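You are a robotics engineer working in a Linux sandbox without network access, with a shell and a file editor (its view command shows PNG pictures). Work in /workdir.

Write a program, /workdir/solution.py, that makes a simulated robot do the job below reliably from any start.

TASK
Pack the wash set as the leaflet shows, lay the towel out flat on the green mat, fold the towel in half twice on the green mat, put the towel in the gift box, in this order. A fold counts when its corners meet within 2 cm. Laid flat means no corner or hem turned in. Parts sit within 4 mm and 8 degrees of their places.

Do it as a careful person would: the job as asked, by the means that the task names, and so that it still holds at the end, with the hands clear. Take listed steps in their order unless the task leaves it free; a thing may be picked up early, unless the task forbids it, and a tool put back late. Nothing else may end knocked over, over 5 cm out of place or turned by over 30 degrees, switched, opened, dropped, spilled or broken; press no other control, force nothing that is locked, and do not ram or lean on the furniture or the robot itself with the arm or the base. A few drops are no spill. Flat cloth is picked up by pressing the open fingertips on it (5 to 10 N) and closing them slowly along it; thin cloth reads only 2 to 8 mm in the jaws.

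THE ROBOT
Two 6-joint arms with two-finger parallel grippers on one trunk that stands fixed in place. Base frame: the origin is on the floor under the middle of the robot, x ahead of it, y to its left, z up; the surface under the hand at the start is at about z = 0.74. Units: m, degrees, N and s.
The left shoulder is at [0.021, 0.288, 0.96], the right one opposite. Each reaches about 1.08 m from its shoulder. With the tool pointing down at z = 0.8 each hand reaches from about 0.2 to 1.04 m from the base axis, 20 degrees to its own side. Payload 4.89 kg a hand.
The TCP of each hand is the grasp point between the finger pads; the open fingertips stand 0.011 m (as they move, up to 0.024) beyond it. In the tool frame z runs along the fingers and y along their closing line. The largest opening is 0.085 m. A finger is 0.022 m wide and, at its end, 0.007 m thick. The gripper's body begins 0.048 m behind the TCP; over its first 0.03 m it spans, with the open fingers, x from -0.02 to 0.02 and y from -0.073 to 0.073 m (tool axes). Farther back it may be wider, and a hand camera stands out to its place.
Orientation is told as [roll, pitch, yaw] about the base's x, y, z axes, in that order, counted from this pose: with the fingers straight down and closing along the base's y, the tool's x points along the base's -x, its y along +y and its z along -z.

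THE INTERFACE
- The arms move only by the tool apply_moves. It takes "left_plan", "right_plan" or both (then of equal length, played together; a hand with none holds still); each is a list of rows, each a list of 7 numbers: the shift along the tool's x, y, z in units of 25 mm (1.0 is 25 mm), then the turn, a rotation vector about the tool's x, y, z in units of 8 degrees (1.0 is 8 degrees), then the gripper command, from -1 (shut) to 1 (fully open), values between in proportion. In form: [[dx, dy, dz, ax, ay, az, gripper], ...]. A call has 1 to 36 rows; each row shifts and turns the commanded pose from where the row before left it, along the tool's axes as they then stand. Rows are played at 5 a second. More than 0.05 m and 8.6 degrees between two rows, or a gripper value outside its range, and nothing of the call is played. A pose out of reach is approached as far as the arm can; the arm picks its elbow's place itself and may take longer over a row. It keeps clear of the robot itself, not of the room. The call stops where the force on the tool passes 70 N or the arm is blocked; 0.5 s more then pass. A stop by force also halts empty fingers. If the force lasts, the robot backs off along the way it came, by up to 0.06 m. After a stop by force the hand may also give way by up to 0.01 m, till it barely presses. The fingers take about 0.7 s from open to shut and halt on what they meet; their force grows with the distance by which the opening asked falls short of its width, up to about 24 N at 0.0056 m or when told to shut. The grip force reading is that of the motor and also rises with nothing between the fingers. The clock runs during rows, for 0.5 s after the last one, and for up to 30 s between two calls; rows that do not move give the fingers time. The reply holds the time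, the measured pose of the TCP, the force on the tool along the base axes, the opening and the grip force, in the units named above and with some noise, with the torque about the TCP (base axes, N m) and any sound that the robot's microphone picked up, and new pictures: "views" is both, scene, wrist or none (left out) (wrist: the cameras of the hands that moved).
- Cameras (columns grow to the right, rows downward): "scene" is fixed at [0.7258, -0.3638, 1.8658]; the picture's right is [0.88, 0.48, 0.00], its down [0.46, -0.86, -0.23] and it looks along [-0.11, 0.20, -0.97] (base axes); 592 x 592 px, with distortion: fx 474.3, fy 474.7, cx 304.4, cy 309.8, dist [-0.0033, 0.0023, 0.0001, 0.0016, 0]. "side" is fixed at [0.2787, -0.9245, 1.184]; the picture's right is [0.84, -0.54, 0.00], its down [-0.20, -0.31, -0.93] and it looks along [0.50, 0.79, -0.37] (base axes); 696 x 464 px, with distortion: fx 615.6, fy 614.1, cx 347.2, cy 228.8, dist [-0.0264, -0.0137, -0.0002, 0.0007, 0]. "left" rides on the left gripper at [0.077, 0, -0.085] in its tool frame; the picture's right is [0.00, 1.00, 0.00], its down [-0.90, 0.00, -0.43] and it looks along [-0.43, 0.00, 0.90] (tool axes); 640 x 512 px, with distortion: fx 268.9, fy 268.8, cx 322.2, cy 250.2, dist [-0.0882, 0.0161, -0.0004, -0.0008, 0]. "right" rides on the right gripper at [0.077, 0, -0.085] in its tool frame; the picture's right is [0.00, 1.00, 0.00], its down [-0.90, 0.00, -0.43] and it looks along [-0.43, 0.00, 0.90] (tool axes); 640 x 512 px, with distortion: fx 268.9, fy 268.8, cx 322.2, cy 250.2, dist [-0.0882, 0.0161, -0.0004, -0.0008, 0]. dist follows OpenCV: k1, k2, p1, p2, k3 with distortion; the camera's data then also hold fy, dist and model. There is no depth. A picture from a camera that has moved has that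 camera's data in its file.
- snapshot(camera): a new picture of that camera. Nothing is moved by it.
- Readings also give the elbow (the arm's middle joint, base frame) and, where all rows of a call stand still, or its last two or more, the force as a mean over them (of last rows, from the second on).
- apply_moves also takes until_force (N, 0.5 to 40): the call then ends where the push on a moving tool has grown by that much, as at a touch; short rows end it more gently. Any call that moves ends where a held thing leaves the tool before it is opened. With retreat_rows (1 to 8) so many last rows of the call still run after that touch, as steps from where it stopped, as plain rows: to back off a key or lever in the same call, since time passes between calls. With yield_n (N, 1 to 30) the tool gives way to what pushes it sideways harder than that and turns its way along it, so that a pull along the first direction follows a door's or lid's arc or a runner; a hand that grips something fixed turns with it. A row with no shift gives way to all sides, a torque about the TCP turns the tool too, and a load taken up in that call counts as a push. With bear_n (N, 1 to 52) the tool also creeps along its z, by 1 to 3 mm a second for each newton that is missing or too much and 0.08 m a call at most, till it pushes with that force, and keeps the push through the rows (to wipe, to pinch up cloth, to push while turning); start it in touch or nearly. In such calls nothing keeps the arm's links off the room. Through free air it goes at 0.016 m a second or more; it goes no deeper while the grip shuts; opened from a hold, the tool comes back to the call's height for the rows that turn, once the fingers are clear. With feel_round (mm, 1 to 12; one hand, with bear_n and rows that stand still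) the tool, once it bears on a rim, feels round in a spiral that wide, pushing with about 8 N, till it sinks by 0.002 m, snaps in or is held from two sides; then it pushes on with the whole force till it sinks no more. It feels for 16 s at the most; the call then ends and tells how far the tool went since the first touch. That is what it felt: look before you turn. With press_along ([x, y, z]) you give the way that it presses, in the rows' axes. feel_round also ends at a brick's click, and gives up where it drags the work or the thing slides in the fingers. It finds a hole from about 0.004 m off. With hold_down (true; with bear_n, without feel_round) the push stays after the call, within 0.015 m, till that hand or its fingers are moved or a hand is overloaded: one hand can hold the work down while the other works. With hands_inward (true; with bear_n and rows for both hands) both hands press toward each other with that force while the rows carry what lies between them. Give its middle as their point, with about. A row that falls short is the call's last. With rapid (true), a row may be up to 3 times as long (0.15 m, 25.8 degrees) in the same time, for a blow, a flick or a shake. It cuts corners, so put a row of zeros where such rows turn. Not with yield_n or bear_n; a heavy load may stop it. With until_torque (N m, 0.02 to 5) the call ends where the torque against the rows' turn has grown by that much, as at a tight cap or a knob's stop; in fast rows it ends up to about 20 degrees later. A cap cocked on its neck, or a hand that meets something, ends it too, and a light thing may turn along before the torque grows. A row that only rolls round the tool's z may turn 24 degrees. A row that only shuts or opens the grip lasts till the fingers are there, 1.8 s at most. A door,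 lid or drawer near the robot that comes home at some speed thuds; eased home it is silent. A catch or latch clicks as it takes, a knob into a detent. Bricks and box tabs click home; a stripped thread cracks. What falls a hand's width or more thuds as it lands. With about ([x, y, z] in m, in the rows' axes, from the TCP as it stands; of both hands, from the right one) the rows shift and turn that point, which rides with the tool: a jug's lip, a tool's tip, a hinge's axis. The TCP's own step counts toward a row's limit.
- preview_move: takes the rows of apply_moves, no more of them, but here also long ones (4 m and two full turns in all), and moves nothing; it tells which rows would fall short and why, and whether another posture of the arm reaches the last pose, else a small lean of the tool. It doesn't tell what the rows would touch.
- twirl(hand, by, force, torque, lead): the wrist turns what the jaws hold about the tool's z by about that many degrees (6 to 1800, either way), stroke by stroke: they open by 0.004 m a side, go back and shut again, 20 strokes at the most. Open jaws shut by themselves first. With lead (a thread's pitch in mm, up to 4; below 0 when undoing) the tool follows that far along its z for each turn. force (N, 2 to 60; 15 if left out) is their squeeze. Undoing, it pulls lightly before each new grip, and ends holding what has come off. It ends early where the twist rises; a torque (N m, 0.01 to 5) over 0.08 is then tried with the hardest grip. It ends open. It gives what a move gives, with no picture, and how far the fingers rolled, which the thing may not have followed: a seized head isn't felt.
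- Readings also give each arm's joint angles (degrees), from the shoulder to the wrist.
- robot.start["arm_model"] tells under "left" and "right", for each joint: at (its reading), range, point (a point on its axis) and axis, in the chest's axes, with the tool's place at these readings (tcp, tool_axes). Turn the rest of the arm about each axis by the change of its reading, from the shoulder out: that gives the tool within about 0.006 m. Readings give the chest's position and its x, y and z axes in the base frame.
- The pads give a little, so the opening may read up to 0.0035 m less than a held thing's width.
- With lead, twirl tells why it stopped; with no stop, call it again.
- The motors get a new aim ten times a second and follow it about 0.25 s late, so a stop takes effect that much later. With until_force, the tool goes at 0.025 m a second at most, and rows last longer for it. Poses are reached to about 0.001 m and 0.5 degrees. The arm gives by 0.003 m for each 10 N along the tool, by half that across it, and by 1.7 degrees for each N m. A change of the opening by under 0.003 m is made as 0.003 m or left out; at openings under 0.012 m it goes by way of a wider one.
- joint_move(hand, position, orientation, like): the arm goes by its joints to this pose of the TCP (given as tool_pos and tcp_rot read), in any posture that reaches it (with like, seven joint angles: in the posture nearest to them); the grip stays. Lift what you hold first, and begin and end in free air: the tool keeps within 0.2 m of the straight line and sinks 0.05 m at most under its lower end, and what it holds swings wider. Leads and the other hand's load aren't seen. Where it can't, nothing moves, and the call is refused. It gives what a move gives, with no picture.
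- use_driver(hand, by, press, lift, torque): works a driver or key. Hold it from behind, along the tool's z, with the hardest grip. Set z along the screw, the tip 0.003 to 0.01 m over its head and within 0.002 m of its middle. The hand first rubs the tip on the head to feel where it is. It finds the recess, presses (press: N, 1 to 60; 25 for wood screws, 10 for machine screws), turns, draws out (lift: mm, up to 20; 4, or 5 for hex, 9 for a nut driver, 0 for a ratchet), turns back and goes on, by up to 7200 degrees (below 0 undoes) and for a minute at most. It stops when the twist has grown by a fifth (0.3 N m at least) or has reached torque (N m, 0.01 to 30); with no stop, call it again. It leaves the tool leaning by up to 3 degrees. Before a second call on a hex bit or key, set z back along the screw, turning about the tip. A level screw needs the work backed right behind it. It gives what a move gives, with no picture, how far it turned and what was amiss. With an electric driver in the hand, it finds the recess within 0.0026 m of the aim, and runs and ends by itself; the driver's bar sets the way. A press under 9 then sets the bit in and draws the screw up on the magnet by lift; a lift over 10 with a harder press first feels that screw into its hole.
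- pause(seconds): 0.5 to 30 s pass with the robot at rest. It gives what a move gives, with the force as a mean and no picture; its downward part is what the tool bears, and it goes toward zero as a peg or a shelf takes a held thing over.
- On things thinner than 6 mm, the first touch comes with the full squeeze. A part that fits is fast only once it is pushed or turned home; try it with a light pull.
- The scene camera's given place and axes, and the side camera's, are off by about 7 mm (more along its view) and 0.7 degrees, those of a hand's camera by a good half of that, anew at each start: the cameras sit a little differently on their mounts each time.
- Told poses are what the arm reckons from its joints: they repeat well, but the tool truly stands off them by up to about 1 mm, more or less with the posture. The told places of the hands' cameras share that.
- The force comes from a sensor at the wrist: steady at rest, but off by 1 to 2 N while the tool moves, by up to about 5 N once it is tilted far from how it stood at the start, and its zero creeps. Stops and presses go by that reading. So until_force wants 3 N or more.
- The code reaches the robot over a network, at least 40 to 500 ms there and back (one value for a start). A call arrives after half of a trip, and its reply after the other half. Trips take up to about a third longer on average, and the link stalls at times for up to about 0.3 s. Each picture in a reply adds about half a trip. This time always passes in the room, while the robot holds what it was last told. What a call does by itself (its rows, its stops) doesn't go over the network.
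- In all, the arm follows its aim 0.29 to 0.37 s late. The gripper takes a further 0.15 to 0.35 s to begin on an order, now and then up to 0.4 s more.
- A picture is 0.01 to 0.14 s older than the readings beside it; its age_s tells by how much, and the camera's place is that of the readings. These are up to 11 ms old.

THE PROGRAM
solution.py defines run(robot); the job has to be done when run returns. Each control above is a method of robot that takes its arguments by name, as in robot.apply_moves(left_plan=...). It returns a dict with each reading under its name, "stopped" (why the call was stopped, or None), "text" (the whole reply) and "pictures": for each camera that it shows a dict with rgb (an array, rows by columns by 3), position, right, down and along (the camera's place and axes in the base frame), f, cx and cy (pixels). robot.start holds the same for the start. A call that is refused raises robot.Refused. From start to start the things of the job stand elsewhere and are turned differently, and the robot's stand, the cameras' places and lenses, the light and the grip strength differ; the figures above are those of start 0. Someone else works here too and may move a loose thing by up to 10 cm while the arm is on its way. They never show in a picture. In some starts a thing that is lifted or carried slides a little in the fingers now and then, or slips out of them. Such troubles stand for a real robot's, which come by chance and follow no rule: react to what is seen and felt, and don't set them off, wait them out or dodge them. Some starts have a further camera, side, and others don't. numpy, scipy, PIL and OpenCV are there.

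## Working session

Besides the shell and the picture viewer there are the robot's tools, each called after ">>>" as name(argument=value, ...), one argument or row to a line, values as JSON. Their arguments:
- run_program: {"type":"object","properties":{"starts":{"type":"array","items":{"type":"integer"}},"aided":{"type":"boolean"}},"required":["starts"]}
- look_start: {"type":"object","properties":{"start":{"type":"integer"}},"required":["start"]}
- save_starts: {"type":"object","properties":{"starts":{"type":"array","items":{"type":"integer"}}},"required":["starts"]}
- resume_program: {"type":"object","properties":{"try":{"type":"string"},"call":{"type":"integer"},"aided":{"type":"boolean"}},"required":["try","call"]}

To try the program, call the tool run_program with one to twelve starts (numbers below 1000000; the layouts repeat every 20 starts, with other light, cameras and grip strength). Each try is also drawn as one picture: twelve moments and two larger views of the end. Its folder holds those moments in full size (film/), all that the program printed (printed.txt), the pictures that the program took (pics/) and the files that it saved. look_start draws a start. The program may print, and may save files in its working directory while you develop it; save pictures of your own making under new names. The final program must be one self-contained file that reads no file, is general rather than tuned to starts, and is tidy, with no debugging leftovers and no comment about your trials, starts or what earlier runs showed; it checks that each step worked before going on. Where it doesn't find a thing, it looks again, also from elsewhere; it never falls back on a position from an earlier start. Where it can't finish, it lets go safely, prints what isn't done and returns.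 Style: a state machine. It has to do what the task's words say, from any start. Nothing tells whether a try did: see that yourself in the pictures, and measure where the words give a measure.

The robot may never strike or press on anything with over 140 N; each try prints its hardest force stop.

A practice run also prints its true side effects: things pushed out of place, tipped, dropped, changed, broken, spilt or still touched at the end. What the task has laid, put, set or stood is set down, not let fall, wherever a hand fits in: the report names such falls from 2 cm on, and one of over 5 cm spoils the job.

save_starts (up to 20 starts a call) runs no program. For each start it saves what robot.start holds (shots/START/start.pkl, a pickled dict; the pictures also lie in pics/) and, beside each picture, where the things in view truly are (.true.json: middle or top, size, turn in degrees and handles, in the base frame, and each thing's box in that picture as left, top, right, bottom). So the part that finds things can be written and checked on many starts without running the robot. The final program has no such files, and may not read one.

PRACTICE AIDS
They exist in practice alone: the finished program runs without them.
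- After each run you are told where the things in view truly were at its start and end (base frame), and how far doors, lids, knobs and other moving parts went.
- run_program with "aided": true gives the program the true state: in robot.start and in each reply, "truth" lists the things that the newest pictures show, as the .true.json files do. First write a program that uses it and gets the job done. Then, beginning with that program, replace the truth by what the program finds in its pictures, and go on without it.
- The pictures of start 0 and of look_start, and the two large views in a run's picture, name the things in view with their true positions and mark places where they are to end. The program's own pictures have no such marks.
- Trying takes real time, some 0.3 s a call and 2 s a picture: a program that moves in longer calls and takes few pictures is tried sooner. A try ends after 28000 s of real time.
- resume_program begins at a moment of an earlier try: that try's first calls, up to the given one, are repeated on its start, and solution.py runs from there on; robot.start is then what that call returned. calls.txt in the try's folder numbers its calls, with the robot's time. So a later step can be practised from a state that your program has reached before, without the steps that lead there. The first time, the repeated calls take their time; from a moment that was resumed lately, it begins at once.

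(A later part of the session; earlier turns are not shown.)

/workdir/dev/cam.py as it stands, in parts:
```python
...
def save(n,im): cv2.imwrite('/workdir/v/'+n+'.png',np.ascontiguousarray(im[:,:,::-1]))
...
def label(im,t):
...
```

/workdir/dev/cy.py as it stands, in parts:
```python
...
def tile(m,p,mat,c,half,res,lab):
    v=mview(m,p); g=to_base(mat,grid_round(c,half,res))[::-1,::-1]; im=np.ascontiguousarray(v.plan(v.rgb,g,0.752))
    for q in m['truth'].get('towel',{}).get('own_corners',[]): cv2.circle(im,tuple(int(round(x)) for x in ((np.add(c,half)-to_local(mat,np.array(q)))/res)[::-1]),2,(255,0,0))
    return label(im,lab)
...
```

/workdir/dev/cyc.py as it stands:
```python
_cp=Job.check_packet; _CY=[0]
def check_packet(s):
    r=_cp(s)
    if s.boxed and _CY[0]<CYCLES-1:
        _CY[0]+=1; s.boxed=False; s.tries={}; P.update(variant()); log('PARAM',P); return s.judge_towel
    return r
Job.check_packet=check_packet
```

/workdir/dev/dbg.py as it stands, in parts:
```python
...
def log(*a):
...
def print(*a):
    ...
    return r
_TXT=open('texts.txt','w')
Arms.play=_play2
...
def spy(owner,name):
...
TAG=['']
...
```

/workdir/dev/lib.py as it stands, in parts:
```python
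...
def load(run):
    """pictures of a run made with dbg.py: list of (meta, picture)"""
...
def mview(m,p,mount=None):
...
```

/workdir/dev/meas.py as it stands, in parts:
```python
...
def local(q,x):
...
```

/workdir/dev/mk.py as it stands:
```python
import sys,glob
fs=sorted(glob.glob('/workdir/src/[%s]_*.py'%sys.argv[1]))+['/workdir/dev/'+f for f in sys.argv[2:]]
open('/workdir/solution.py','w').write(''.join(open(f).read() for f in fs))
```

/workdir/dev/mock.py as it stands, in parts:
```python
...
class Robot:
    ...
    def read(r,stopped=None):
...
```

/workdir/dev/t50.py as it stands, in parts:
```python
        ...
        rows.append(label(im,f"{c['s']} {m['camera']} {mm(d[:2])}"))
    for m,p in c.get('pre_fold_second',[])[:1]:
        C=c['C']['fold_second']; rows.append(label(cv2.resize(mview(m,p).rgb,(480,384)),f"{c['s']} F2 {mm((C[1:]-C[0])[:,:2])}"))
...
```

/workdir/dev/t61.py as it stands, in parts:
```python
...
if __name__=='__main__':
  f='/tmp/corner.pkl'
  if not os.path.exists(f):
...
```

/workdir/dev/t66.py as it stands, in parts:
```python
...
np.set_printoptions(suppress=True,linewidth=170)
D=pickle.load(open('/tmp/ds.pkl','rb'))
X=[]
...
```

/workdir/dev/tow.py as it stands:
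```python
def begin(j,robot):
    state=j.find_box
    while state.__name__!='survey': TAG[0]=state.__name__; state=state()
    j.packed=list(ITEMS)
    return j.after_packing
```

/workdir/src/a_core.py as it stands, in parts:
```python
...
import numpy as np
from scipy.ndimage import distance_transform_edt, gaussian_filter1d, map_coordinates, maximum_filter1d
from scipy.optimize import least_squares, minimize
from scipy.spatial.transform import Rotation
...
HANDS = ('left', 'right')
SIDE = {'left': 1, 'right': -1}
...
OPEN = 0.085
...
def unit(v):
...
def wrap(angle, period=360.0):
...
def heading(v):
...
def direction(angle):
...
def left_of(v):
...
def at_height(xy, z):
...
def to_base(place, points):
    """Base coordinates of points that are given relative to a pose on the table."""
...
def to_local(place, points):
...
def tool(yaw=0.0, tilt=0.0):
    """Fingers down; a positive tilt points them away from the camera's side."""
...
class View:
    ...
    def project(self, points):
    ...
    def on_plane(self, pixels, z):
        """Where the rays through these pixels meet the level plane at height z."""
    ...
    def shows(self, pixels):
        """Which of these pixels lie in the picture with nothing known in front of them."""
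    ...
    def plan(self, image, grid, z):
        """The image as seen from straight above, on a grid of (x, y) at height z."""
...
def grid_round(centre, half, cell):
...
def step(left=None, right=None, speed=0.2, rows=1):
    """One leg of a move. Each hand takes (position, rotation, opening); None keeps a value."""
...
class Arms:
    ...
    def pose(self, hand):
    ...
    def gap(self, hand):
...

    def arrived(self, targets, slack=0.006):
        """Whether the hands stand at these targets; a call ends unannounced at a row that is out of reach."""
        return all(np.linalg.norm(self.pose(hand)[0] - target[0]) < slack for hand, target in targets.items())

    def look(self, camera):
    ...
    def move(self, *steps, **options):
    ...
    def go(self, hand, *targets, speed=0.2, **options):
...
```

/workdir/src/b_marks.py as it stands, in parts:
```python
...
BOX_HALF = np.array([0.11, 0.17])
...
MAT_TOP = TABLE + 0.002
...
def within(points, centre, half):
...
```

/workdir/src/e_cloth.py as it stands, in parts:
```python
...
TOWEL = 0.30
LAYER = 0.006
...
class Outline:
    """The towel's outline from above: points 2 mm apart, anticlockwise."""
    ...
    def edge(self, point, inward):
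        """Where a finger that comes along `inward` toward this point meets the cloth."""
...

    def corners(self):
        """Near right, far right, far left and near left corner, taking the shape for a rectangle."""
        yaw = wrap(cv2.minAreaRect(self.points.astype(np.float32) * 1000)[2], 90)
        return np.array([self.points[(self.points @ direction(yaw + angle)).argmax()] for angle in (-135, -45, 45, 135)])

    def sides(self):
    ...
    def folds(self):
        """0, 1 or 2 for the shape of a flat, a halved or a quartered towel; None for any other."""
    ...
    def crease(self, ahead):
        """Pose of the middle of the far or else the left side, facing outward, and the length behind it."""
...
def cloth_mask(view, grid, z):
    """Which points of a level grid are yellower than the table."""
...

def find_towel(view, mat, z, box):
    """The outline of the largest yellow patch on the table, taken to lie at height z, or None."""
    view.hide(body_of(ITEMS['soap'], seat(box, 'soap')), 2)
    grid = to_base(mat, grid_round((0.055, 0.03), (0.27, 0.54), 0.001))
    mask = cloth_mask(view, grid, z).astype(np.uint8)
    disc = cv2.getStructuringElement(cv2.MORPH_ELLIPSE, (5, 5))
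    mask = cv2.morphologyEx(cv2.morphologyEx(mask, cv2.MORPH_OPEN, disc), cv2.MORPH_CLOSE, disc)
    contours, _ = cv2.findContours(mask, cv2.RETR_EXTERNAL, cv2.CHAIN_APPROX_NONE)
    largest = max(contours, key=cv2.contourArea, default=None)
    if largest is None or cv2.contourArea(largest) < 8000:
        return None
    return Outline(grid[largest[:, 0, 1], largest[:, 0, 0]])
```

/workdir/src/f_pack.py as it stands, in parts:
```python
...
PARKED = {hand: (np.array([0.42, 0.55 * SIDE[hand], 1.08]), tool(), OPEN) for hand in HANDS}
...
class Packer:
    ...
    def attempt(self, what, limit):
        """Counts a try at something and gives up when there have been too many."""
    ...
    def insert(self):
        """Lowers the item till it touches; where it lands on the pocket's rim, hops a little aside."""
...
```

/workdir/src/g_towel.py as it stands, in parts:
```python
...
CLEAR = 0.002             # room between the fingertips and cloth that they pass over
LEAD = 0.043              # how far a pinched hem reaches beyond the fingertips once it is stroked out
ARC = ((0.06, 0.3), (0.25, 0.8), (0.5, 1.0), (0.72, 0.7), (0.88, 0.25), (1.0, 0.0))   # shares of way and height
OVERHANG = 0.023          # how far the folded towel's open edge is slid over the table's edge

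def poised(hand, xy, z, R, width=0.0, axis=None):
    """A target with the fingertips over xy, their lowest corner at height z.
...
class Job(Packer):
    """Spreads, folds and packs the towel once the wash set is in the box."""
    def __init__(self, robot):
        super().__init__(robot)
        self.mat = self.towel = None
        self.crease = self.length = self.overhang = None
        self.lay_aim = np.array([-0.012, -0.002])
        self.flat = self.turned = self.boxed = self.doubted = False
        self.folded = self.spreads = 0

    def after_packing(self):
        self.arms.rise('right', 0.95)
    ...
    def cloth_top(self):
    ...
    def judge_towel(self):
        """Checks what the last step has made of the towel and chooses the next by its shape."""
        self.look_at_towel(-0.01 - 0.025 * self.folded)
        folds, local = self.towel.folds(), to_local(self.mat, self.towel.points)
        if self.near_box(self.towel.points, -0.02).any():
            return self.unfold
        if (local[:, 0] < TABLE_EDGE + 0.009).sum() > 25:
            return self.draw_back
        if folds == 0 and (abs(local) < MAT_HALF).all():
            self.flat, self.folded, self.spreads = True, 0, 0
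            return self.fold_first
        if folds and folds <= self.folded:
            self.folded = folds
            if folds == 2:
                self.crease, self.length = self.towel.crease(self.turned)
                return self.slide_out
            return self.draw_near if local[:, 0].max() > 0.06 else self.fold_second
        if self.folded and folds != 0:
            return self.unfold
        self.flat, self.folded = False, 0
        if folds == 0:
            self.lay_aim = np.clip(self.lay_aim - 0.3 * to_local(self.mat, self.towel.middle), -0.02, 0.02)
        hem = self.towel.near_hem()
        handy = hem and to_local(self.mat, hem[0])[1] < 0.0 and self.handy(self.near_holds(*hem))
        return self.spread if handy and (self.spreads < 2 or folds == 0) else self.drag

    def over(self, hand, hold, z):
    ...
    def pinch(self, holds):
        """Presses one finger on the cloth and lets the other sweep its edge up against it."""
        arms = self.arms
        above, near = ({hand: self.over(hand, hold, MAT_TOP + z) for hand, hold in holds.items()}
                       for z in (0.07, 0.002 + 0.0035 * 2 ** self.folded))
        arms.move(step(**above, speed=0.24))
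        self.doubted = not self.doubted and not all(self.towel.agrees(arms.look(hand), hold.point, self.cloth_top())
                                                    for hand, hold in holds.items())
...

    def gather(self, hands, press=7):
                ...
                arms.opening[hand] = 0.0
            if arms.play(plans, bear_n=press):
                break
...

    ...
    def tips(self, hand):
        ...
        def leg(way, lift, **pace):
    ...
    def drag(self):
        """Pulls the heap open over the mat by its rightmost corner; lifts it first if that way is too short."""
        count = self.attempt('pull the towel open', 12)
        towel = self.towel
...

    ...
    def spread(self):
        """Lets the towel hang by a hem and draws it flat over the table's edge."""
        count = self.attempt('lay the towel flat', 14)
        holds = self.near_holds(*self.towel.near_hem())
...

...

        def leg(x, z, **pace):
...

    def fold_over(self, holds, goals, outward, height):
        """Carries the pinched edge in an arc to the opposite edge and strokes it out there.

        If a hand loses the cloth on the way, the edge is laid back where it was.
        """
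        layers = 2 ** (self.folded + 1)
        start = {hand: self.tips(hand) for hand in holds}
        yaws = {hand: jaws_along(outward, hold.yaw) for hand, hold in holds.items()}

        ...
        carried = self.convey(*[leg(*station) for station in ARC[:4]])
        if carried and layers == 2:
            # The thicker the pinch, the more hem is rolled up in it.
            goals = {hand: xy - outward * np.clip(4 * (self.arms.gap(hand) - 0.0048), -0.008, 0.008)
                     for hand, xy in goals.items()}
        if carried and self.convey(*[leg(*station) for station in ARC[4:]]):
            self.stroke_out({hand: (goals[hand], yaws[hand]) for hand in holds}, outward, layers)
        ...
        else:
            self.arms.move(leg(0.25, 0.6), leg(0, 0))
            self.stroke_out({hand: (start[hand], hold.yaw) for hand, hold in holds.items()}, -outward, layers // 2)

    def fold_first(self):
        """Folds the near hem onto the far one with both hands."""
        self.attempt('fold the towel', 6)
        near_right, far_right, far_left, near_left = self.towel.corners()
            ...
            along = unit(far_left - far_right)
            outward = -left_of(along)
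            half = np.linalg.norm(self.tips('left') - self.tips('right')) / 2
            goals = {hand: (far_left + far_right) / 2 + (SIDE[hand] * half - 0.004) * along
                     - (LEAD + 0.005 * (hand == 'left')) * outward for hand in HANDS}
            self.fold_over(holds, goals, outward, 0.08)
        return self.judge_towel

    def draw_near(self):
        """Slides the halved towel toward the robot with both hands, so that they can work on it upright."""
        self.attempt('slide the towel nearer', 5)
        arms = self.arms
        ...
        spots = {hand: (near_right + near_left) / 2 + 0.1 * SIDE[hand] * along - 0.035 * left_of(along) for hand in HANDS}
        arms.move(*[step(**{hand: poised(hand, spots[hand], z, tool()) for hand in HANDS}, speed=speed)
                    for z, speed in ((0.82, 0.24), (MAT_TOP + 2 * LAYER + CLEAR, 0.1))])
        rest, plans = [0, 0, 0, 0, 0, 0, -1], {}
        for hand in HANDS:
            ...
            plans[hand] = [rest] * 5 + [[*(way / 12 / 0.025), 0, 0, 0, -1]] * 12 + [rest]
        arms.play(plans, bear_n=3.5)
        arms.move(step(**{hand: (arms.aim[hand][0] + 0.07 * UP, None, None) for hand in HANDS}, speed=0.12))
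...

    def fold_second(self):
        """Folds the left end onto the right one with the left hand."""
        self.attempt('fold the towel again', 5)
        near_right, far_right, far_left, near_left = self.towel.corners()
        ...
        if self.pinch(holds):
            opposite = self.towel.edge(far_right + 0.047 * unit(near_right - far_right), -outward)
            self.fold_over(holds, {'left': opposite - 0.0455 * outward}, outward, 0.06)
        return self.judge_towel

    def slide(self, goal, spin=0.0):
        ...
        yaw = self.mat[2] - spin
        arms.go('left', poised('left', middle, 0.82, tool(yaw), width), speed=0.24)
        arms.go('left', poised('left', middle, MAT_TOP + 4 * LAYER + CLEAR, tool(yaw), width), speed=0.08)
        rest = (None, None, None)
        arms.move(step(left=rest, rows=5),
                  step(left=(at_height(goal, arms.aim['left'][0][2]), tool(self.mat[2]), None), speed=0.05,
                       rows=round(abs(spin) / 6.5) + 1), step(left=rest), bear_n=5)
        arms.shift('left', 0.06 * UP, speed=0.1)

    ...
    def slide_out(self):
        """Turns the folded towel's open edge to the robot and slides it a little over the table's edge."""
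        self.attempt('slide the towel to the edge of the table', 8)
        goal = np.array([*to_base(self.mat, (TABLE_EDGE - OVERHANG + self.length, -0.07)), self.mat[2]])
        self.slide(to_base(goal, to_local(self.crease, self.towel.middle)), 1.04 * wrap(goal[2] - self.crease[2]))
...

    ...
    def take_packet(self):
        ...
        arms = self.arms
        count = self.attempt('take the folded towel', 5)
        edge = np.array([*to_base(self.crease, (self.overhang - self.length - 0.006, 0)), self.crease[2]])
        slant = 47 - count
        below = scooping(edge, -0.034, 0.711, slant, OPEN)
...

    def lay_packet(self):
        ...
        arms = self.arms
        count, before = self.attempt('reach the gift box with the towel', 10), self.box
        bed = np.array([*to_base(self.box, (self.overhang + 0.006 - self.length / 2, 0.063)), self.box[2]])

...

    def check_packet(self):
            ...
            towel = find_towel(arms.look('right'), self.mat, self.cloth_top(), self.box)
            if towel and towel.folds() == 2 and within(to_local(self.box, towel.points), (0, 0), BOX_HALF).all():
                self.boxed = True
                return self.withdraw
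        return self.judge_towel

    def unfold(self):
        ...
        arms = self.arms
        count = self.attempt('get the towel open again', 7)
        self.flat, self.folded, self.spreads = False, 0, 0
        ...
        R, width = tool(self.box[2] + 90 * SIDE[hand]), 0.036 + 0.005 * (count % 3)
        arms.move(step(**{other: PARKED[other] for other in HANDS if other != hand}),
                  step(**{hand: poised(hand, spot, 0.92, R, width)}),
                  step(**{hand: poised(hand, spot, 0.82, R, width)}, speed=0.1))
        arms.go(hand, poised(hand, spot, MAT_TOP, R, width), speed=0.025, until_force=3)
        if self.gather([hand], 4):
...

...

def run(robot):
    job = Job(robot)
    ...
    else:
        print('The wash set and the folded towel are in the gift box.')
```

```bash
cd /workdir; python3 - <<'E'
def sub(f,*pairs):
    s=open(f).read()
    for a,b in pairs:
        assert s.count(a)==1,(f,a,s.count(a))
        s=s.replace(a,b)
    open(f,'w').write(s)
sub('src/a_core.py',
('from scipy.ndimage import distance_transform_edt, gaussian_filter1d, map_coordinates, maximum_filter1d\n',
 'from scipy.ndimage import (distance_transform_edt, gaussian_filter, gaussian_filter1d, map_coordinates,\n'
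 '                           maximum_filter, maximum_filter1d, minimum_filter1d)\n'),
('''    def arrived(self, targets''','''    def push(self, hands):
        """The mean reading of the force with which these hands push along their fingers."""
        return float(np.mean([-self.pose(hand)[1][:, 2] @ self.reading[hand + '_force'] for hand in hands]))

    def arrived(self, targets'''))
sub('src/e_cloth.py',
('''    def corners(self):
        """Near right, far right, far left and near left corner, taking the shape for a rectangle."""
        yaw = wrap(cv2.minAreaRect(self.points.astype(np.float32) * 1000)[2], 90)
        return np.array([self.points[(self.points @ direction(yaw + angle)).argmax()] for angle in (-135, -45, 45, 135)])
''','''    def corner_poses(self):
        """Near right, far right, far left and near left corner of a rectangle; x and y of each point off it."""
        yaws = wrap(cv2.minAreaRect(self.points.astype(np.float32) * 1000)[2], 90) + np.array([-180, -90, 0, 90])
        return np.array([[*self.points[(self.points @ direction(yaw + 45)).argmax()], yaw] for yaw in yaws])

    def corners(self):
        return self.corner_poses()[:, :2]
'''),
('''def find_towel(''','''def edge_shift(view, point, outward, z):
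    """How far outward of this point the view shows the cloth's edge, or None if it doesn't show it."""
    reach = 0.028
    lane = to_base(np.array([*point, heading(outward)]), grid_round((0, 0), (reach, 0.005), 0.001))
    cloth = cloth_mask(view, lane, z)
    if cloth[0].all() and not cloth[-1].any() and view.shows(view.project(at_height(lane, z))).all():
        return (2 * cloth.mean() - 1) * reach
    return None


def layer_corners(view, corner, z):
    """The corners of the single layers near a corner of the outline: where two steps into shade meet."""
    grid = to_base(corner, grid_round((-0.008, -0.008), (0.04, 0.04), 0.0005))
    shade = np.log(view.plan(view.rgb[..., 0].astype(np.float32), grid, z) + 8)
    legs = []
    for axis in (0, 1):
        fall = -gaussian_filter(shade, 1.5, order=(1 - axis, axis))
        ridge = maximum_filter1d(fall * (fall >= maximum_filter1d(fall, 3, axis)), 3, axis)
        legs.append(np.maximum(np.roll(minimum_filter1d(ridge, 9, 1 - axis), 6, 1 - axis), 0))
    shown = cv2.erode(view.shows(view.project(at_height(grid, z))).astype(np.uint8), np.ones((25, 25)), borderValue=0)
    on_cloth = cv2.dilate(cloth_mask(view, grid, z).astype(np.uint8), np.ones((13, 13)))
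    merit = gaussian_filter(np.sqrt(legs[0] * legs[1]) * (np.minimum(*legs) > 0.012) * shown * on_cloth, 1)
    return grid[(merit > 0.006) & (merit >= maximum_filter(merit, 7))]


def find_towel('''))
sub('src/g_towel.py',
('LEAD = 0.043              #','LEAD = 0.04               #'),
('''OVERHANG = 0.023 ''','''MEET = 0.02               # how far apart the corners of a fold may lie
OVERHANG = 0.023 '''),
('np.array([-0.012, -0.002])','np.array([-0.015, -0.002])'),
('''        self.folded = self.spreads = 0

''','''        self.folded = self.spreads = self.refolds = 0
        self.apart = self.force_zero = 0.0

'''),
('''                self.crease, self.length = self.towel.crease(self.turned)
                return self.slide_out
            return self.draw_near if local[:, 0].max() > 0.06 else self.fold_second
''','''                self.crease, self.length = self.towel.crease(self.turned)
            return self.draw_near if folds == 1 and local[:, 0].max() > 0.06 else self.check_fold
'''),
('''        return self.spread if handy and (self.spreads < 2 or folds == 0) else self.drag
''','''        patience = 4 if self.towel.area > 0.85 * TOWEL ** 2 else 2
        return self.spread if handy and (self.spreads < patience or folds == 0) else self.drag

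    def corners_meet(self, hand, indices, margin):
        """Looks closely at the towel's free corners. False if they lie too far apart and refolding is worth it."""
        arms, self.apart = self.arms, 0.0
        for corner in self.towel.corner_poses()[indices]:
            arms.go(hand, poised(hand, to_base(corner, (-0.008, -0.008)) + (0.077, 0), 0.87, tool(), OPEN))
            seen = layer_corners(arms.look(hand), corner, self.cloth_top())
            self.apart = np.linalg.norm(seen[:, None] - seen, axis=-1).max(initial=self.apart)
        if self.apart < MEET - margin or self.refolds >= 4:
            return True
        self.refolds += 1
        return False

    def check_fold(self):
        if self.folded == 1:
            return self.fold_second if self.corners_meet('left', [1, 2], 0.003) else self.unfold
        return self.slide_out if self.corners_meet('left', [0 if self.turned else 1], 0.0025) else self.unfold

    def hover(self, *legs, **targets):
        """Takes the hands to targets in free air and notes what their force sensors read there."""
        self.arms.move(*legs, step(**targets, speed=0.24), step(**targets, rows=3))
        self.force_zero = np.clip(self.arms.push(targets), -2.5, 2.5)
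'''),
('''        arms.move(step(**above, speed=0.24))
''','''        self.hover(**above)
'''),
('bear_n=press)','bear_n=press + self.force_zero)'),
("'pull the towel open', 12)","'pull the towel open', 30)"),
("'lay the towel flat', 14)","'lay the towel flat', 40)"),
('''    def fold_over(self, holds, goals, outward, height):
        """Carries the pinched edge in an arc to the opposite edge and strokes it out there.

        If a hand loses the cloth on the way, the edge is laid back where it was.
        """
        layers = 2 ** (self.folded + 1)
        start = {hand: self.tips(hand) for hand in holds}
''','''    def fold_over(self, holds, opposite, outward, height):
        """Carries the pinched edge in an arc to points on the opposite edge and strokes it out there.

        If a hand loses the cloth on the way, the edge is laid back where it was.
        """
        arms, layers = self.arms, 2 ** (self.folded + 1)
        start = {hand: self.tips(hand) for hand in holds}
        goals = {hand: opposite[hand] - (LEAD + DRAWN) * outward for hand in holds}
'''),
('''        if carried and layers == 2:
            # The thicker the pinch, the more hem is rolled up in it.
            goals = {hand: xy - outward * np.clip(4 * (self.arms.gap(hand) - 0.0048), -0.008, 0.008)
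                     for hand, xy in goals.items()}
''','''        for hand in holds if carried else ():
            shift = edge_shift(arms.look(hand), opposite[hand], outward, self.cloth_top())
            if shift is not None:
                goals[hand] = opposite[hand] + (shift - LEAD) * outward
            if layers == 2:
                # The thicker the pinch, the more hem is rolled up in it.
                goals[hand] -= outward * np.clip(4 * (arms.gap(hand) - 0.0048), -0.008, 0.008)
'''),
('''            self.arms.move(leg(0.25, 0.6), leg(0, 0))''','''            arms.move(leg(0.25, 0.6), leg(0, 0))'''),
('ARC = (',"DRAWN = 0.006             # how far pinching and lifting an edge draws the rest of the cloth along\nARC = ("),
("'fold the towel', 6)","'fold the towel', 12)"),
('''            outward = -left_of(along)
            half = np.linalg.norm(self.tips('left') - self.tips('right')) / 2
            goals = {hand: (far_left + far_right) / 2 + (SIDE[hand] * half - 0.004) * along
                     - (LEAD + 0.005 * (hand == 'left')) * outward for hand in HANDS}
            self.fold_over(holds, goals, outward, 0.08)
''','''            half = np.linalg.norm(self.tips('left') - self.tips('right')) / 2
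            opposite = {hand: (far_left + far_right) / 2 + (SIDE[hand] * half - 0.006) * along for hand in HANDS}
            self.fold_over(holds, opposite, -left_of(along), 0.08)
'''),
("'slide the towel nearer', 5)","'slide the towel nearer', 12)"),
('''        arms.move(*[step(**{hand: poised(hand, spots[hand], z, tool()) for hand in HANDS}, speed=speed)
                    for z, speed in ((0.82, 0.24), (MAT_TOP + 2 * LAYER + CLEAR, 0.1))])
''','''        self.hover(**{hand: poised(hand, spots[hand], 0.82, tool()) for hand in HANDS})
        arms.move(step(**{hand: poised(hand, spots[hand], MAT_TOP + 2 * LAYER + CLEAR, tool()) for hand in HANDS},
                       speed=0.1))
'''),
('bear_n=3.5)','bear_n=3.5 + self.force_zero)'),
("'fold the towel again', 5)","'fold the towel again', 12)"),
('''0.047 * unit(near_right - far_right), -outward)
            self.fold_over(holds, {'left': opposite - 0.0455 * outward}, outward, 0.06)''',
'''0.046 * unit(near_right - far_right), -outward)
            self.fold_over(holds, {'left': opposite}, outward, 0.06)'''),
('''        arms.go('left', poised('left', middle, 0.82, tool(yaw), width), speed=0.24)
''','''        self.hover(left=poised('left', middle, 0.82, tool(yaw), width))
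'''),
('step(left=rest, rows=5),','step(left=rest, rows=12),'),
('step(left=rest), bear_n=5)','step(left=rest), bear_n=5 + self.force_zero)'),
('''        self.attempt('slide the towel to the edge of the table', 8)
''','''        if self.attempt('slide the towel to the edge of the table', 20) % 7 == 6:
            return self.unfold
'''),
("'take the folded towel', 5)","'take the folded towel', 12)"),
('slant = 47 - count','slant = 47 - count % 5'),
("'reach the gift box with the towel', 10)","'reach the gift box with the towel', 20)"),
('''            if towel and towel.folds() == 2 and within(to_local(self.box, towel.points), (0, 0), BOX_HALF).all():
                self.boxed = True
                return self.withdraw
''','''            if towel and towel.folds() == 2 and within(to_local(self.box, towel.points), (0, 0), BOX_HALF).all():
                self.towel = towel
                self.boxed = self.corners_meet('right', [0], 0.001)
                return self.withdraw if self.boxed else self.unfold
'''),
("'get the towel open again', 7)","'get the towel open again', 18)"),
('''        arms.move(step(**{other: PARKED[other] for other in HANDS if other != hand}),
                  step(**{hand: poised(hand, spot, 0.92, R, width)}),
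                  step(**{hand: poised(hand, spot, 0.82, R, width)}, speed=0.1))
''','''        self.hover(step(**{other: PARKED[other] for other in HANDS if other != hand}),
                   step(**{hand: poised(hand, spot, 0.92, R, width)}), **{hand: poised(hand, spot, 0.82, R, width)})
'''),
('''    else:
        print('The wash set and the folded towel are in the gift box.')''','''    else:
        print('The wash set and the folded towel are in the gift box.')
        if job.apart > MEET:
            print(f"Not done: bring the towel's corners together; they lie {job.apart * 1000:.0f} mm apart.")'''))
E
cd dev; cat > t67.py <<'E'
from cy import *
rows=[];E=[]
for r,m,p,K in pickle.load(open('/tmp/corner.pkl','rb')):
    v=mview(m,p); C=np.array(m['truth']['towel']['own_corners'])
    yaw=heading(unit(K[1]-K[2])+unit(K[0]-K[3])-left_of(unit(K[1]-K[0]))-left_of(unit(K[2]-K[3])))
    Q=layer_corners(v,np.array([*K[1],yaw]),.763); E.append((spread(C),spread(Q) if len(Q) else -1))
E=np.array(E); print(np.round(E[np.argsort(E[:,0])].T).astype(int))
D=pickle.load(open('/tmp/ds.pkl','rb')); X=[]
for c in D:
    if not c.get('pre_fold_second') or c['O']['half'] is None: continue
    O=Outline(c['O']['half']); nr,fr,fl,nl=O.corners(); out=unit(fr+nr-fl-nl); e=O.edge(fr+.046*unit(nr-fr),-out)
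    m,p=c['pre_fold_second'][-1]; s=edge_shift(mview(m,p),e,out,MAT_TOP+1.5*LAYER)
    H=c['C']['half']; C=np.array(m['truth']['towel']['own_corners'])[c['order']]
    X.append((np.nan if s is None else s*1000,(C[:2,:2].mean(0)-H[:2,:2].mean(0))@out*1000))
print(np.round(np.array(X).T))
E
python3 t67.py
```

```text
[[10 11 11 12 13 13 13 14 15 15 15 15 16 16 16 16 17 18 18 19 19 20 21 25
  25 25 26 26 26 27 28 29 33 33 36 61]
 [ 9 10 10 10 10 12 13 10 14 13 15 15  0 12 12 17  0 18 18 18 17 20  9 27
  26 25 15 10 26 28 27 30 32 33 34 30]]
[[ -6.  nan  -6.  -3.  nan  nan  nan  nan  -6.  -4.  -7.  nan  -6.  -4.
   nan  -8.  nan   0.  -6.  nan  nan  nan  nan  nan  nan  nan  nan  nan
   nan  nan  nan  nan  nan  nan  nan  nan  -1.  nan  nan  nan  -4.  nan
   nan  nan  nan  nan  nan  nan  nan  nan  nan  nan  nan  nan  nan  nan
   nan  nan]
 [ -5.  -7.  -4.  -1.  -7.  -1.  -6. -14.  -5.  -3.  -5.  -9.  -6.  -4.
   -7.  -6.  -2.   1.  -5. -10.  -8. -14.   3.  11.   8.  -3.   4.   3.
    8.  11.   3.   1.   4.   3.   3.   6.   0.   8.   6.  14.  -3.   3.
    5.  17.  11.   4.   4.  10.   6.   2.  -4.   9.   4.  10.   7.   4.
    6.   4.]]
```

```bash
cd /workdir/dev; cat > t68.py <<'E'
from cy import *
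def ctile(m,p,corner,z,lab,res=.0004,half=.04):
    v=mview(m,p); C=np.array(m['truth']['towel']['own_corners']); c=to_base(corner,(-.008,-.008))
    g=grid_round(c,(half,half),res)[::-1,::-1]; im=np.ascontiguousarray(v.plan(v.rgb,g,z)); px=lambda w:tuple(int(round(x)) for x in ((c+half-w)/res)[::-1])
    C=C[np.linalg.norm(C[:,:2]-c,axis=1)<.12]
    for q in C: cv2.circle(im,px(v.on_plane(v.project(q),z)),2,(0,0,255))
    Q=layer_corners(v,corner,z)
    for q in Q: cv2.drawMarker(im,px(q),(255,0,0),cv2.MARKER_CROSS,9)
    t=spread(C) if len(C) else -1; e=spread(Q) if len(Q) else -1
    return label(im,f"{lab} {t:.0f} est {e:.0f}"),t,e
if __name__=='__main__':
  rows=[]
  for r,m,p,K in pickle.load(open('/tmp/corner.pkl','rb')):
    yaw=heading(unit(K[1]-K[2])+unit(K[0]-K[3])-left_of(unit(K[1]-K[0]))-left_of(unit(K[2]-K[3])))
    rows.append(ctile(m,p,np.array([*K[1],yaw]),.763,r[-2:]))
  save('a',grid([x[0] for x in sorted(rows,key=lambda x:x[2]-x[1])][:16],4))
E
python3 t68.py
```

```text
(no output)
```

View /workdir/v/a.png

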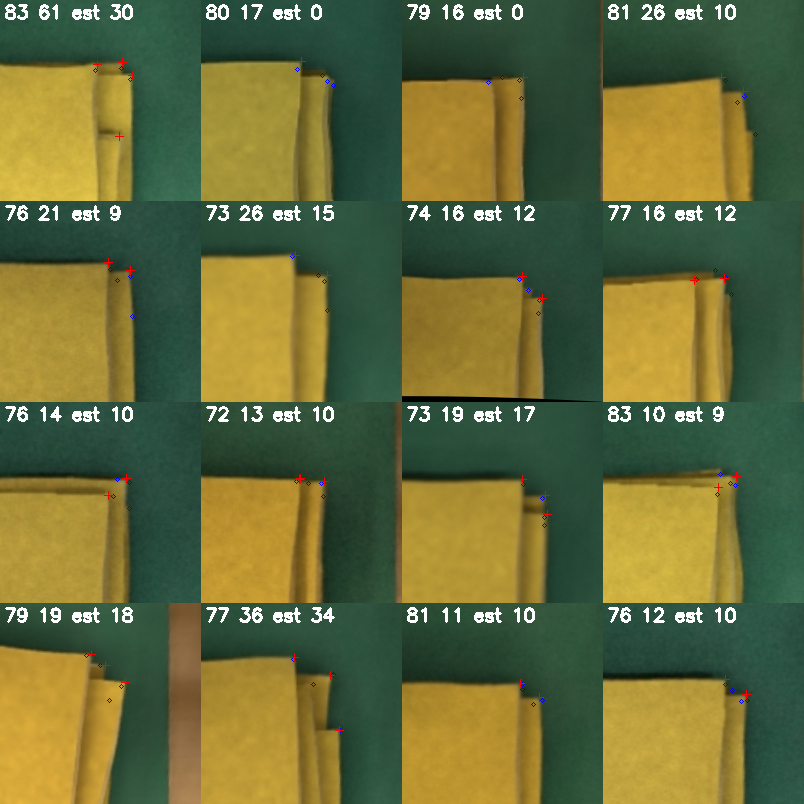

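```bash
cd /workdir; cat > dev/sub.py <<'E'
def sub(f,*pairs):
    s=open(f).read()
    for a,b in pairs:
        assert s.count(a)==1,(f,a,s.count(a))
        s=s.replace(a,b)
    open(f,'w').write(s)
E
python3 - <<'E'
import sys; sys.path.insert(0,'dev')
from sub import sub
sub('src/e_cloth.py',
('''    def corner_poses(self):''','''    def farthest(self, angle):
        return self.points[(self.points @ direction(angle)).argmax()]

    def corner_poses(self):'''),
('[*self.points[(self.points @ direction(yaw + 45)).argmax()], yaw]','[*self.farthest(yaw + 45), yaw]'))
sub('src/g_towel.py',
('''            seen = layer_corners(arms.look(hand), corner, self.cloth_top())
''','''            view = arms.look(hand)
            outline = find_towel(view, self.mat, self.cloth_top(), self.box) or self.towel
            seen = np.vstack([outline.farthest(corner[2] + 45), layer_corners(view, corner, self.cloth_top())])
'''))
sub('dev/dbg.py',('_TXT=open',"""def _tagged(owner,name,tag):
    f=getattr(owner,name)
    def g(*a,**k):
        t=TAG[0]; TAG[0]=t+':'+tag
        try: return f(*a,**k)
        finally: TAG[0]=t
    setattr(owner,name,g)
_TXT=open"""))
sub('dev/full.py',('def run(robot):',"""spy(globals(),'edge_shift'); _tagged(Job,'fold_over','arc'); _tagged(Job,'corners_meet','corner')
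_lc=layer_corners
def layer_corners(view,corner,z):
    log('    CORNER',_N[0],corner,z); return _lc(view,corner,z)
_cm=Job.corners_meet
def _cm2(s,*a):
    r=_cm(s,*a); log('    MEET',TAG[0],s.folded,r,round(s.apart*1000,1)); return r
Job.corners_meet=_cm2
def run(robot):"""))
E
cat > dev/v8.py <<'E'
P={}
CYCLES=2
def variant(): return {}
_so=Job.stroke_out
def _so2(s,ends,outward,layers): _so(s,ends,outward,layers)
Job.stroke_out=_so2
E
cat dev/mb.py | head -20; python3 dev/mk.py a-g dbg.py full.py mb.py; cd dev; timeout 500 python3 mock.py 3 2>&1 | tail -5 | cut -c1-400; cat mock.py | head -60
```

```text
def begin(j,robot):
    m=robot.start['truth'][0]['top']; j.box=np.array([m[0]+.055,m[1]-.385,0]); j.packed=list(ITEMS)
    return j.after_packing
REACH right [0.579 0.324 0.923]
REACH right [0.579 0.324 0.95 ]
Stopped: could not get the towel open again. Not done: lay the towel flat, fold the towel twice, put the towel in the gift box.
drag*2 check_fold*2 slide_out*7 check_overhang*6 unfold*19
t 725.2000000000012
"""kinematic stand-in for smoke tests of the towel states"""
import sys,os,runpy,numpy as np,cv2,pickle,random
sys.path.insert(0,'/workdir/dev')
os.makedirs('/tmp/mock',exist_ok=True); os.chdir('/tmp/mock')
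S=runpy.run_path('/workdir/solution.py'); G=S['run'].__globals__
from scipy.spatial.transform import Rotation
from tr import truth
s=int(sys.argv[1]); FAIL=float(sys.argv[2]) if len(sys.argv)>2 else 0; random.seed(int(sys.argv[3]) if len(sys.argv)>3 else 0)
m=np.array(truth(s)['green mat_top']['top'][:2])
SH=dict(heap=[(-.05,.16),(0.0,.22),(.07,.24),(.08,.33),(-.04,.39),(-.08,.38)],kite=[(-.04,-.16),(.04,-.05),(.07,.2),(.04,.25),(-.17,.1)],
 flat=[(-.16,-.15),(.14,-.15),(.14,.15),(-.16,.15)],half=[(-.015,-.15),(.14,-.15),(.14,.15),(-.015,.15)],quarter=[(-.015,-.15),(.14,-.15),(.14,.01),(-.015,.01)],box=[(-.02,-.39),(.135,-.39),(.135,-.235),(-.02,-.235)])
class Robot:
    Refused=Exception
    def __init__(r):
        r.start=pickle.load(open(f'/workdir/shots/{s}/start.pkl','rb')); r.start['truth']=[dict(name='green mat',top=[*m,.742])]
        r.P={h:(np.array(r.start[h+'_tool_pos']),G['orientation'](r.start[h+'_tcp_rot'])) for h in G['HANDS']}; r.gap=dict(left=.085,right=.085); r.k=0; r.t=0
    def read(r,stopped=None):
        d=dict(t=r.t,stopped=stopped,text='')
        for h,(p,R) in r.P.items():
            d.update({h+'_tool_pos':np.round(p,4).tolist(),h+'_tcp_rot':np.round(Rotation.from_matrix(R@np.diag([-1,1,-1])).as_euler('xyz',degrees=True),2).tolist(),h+'_force':[0,0,0],h+'_finger_gap':r.gap[h],h+'_grip_force':0})
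        return d
    def apply_moves(r,**k):
        stop=None
        for h in r.P:
            plan=k.get(h+'_plan')
            if plan is None: continue
            assert 1<=len(plan)<=36
            p,R=r.P[h]
            for row in np.array(plan):
                assert np.linalg.norm(row[:3])<=2 and np.linalg.norm(row[3:6])*8<=8.6 and abs(row[6])<=1,row
                p=p+R@row[:3]*.025; R=R@Rotation.from_rotvec(row[3:6]*8,degrees=True).as_matrix(); r.gap[h]=max((row[6]+1)*.0425,.005)
                if not G['within_reach'](h,p,R,.81): print('REACH',h,np.round(p,3))
            r.P[h]=(p,R)
            if random.random()<FAIL and r.gap[h]<.006: r.gap[h]=0.0; stop=None if 'bear_n' in k else 'the held thing left the tool'
        if 'bear_n' in k and r.gap[h]>0: r.k=min(r.k+(k['bear_n']>6),5)
        if k.get('bear_n')==3.5:
            for n in('half','quarter'): SH[n]=[(x-.135,y) for x,y in SH[n]]
        r.t+=len(plan if plan else k['left_plan'])/5+.5
        return r.read(stop)
    def pause(r,seconds): return r.read()
    def snapshot(r,camera):
        c=dict(r.start['pictures'][camera])
        if camera in r.P:
            p,R=r.P[camera]; c.update(position=p+R@[.077,0,-.085],right=R@[0,1,0],down=R@[-.9028,0,-.43],along=R@[-.43,0,.9028])
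            v=G['View'](c); px=np.stack(np.meshgrid(np.arange(640),np.arange(512)),-1); xy=v.on_plane(px,.743)-m
            im=G['mat_colours'](xy).astype(np.uint8); poly=np.array(list(SH.values())[r.k]); poly=np.vstack([np.linspace(a,b,20) for a,b in zip(poly,np.roll(poly,-1,0))])
            cv2.fillPoly(im,[np.round(v.project(G['at_height'](poly+m,.745))).astype(np.int32)],(190,150,50)); c['rgb']=im
        q=np.array(list(SH.values())[r.k])[[0,1,2,3]]+m
        return dict(r.read(),pictures={camera:c},truth=[dict(name='towel',centre=[*q.mean(0),.75],own_corners=G['at_height'](q,.745).tolist(),lies_open=1)])
r=Robot(); S['run'](r); print('t',r.t)
```

```bash
cd /workdir; python3 dev/mk.py a-g dbg.py full.py tow.py cyc.py v8.py; python3 -m py_compile solution.py
```

```text
(no output)
```

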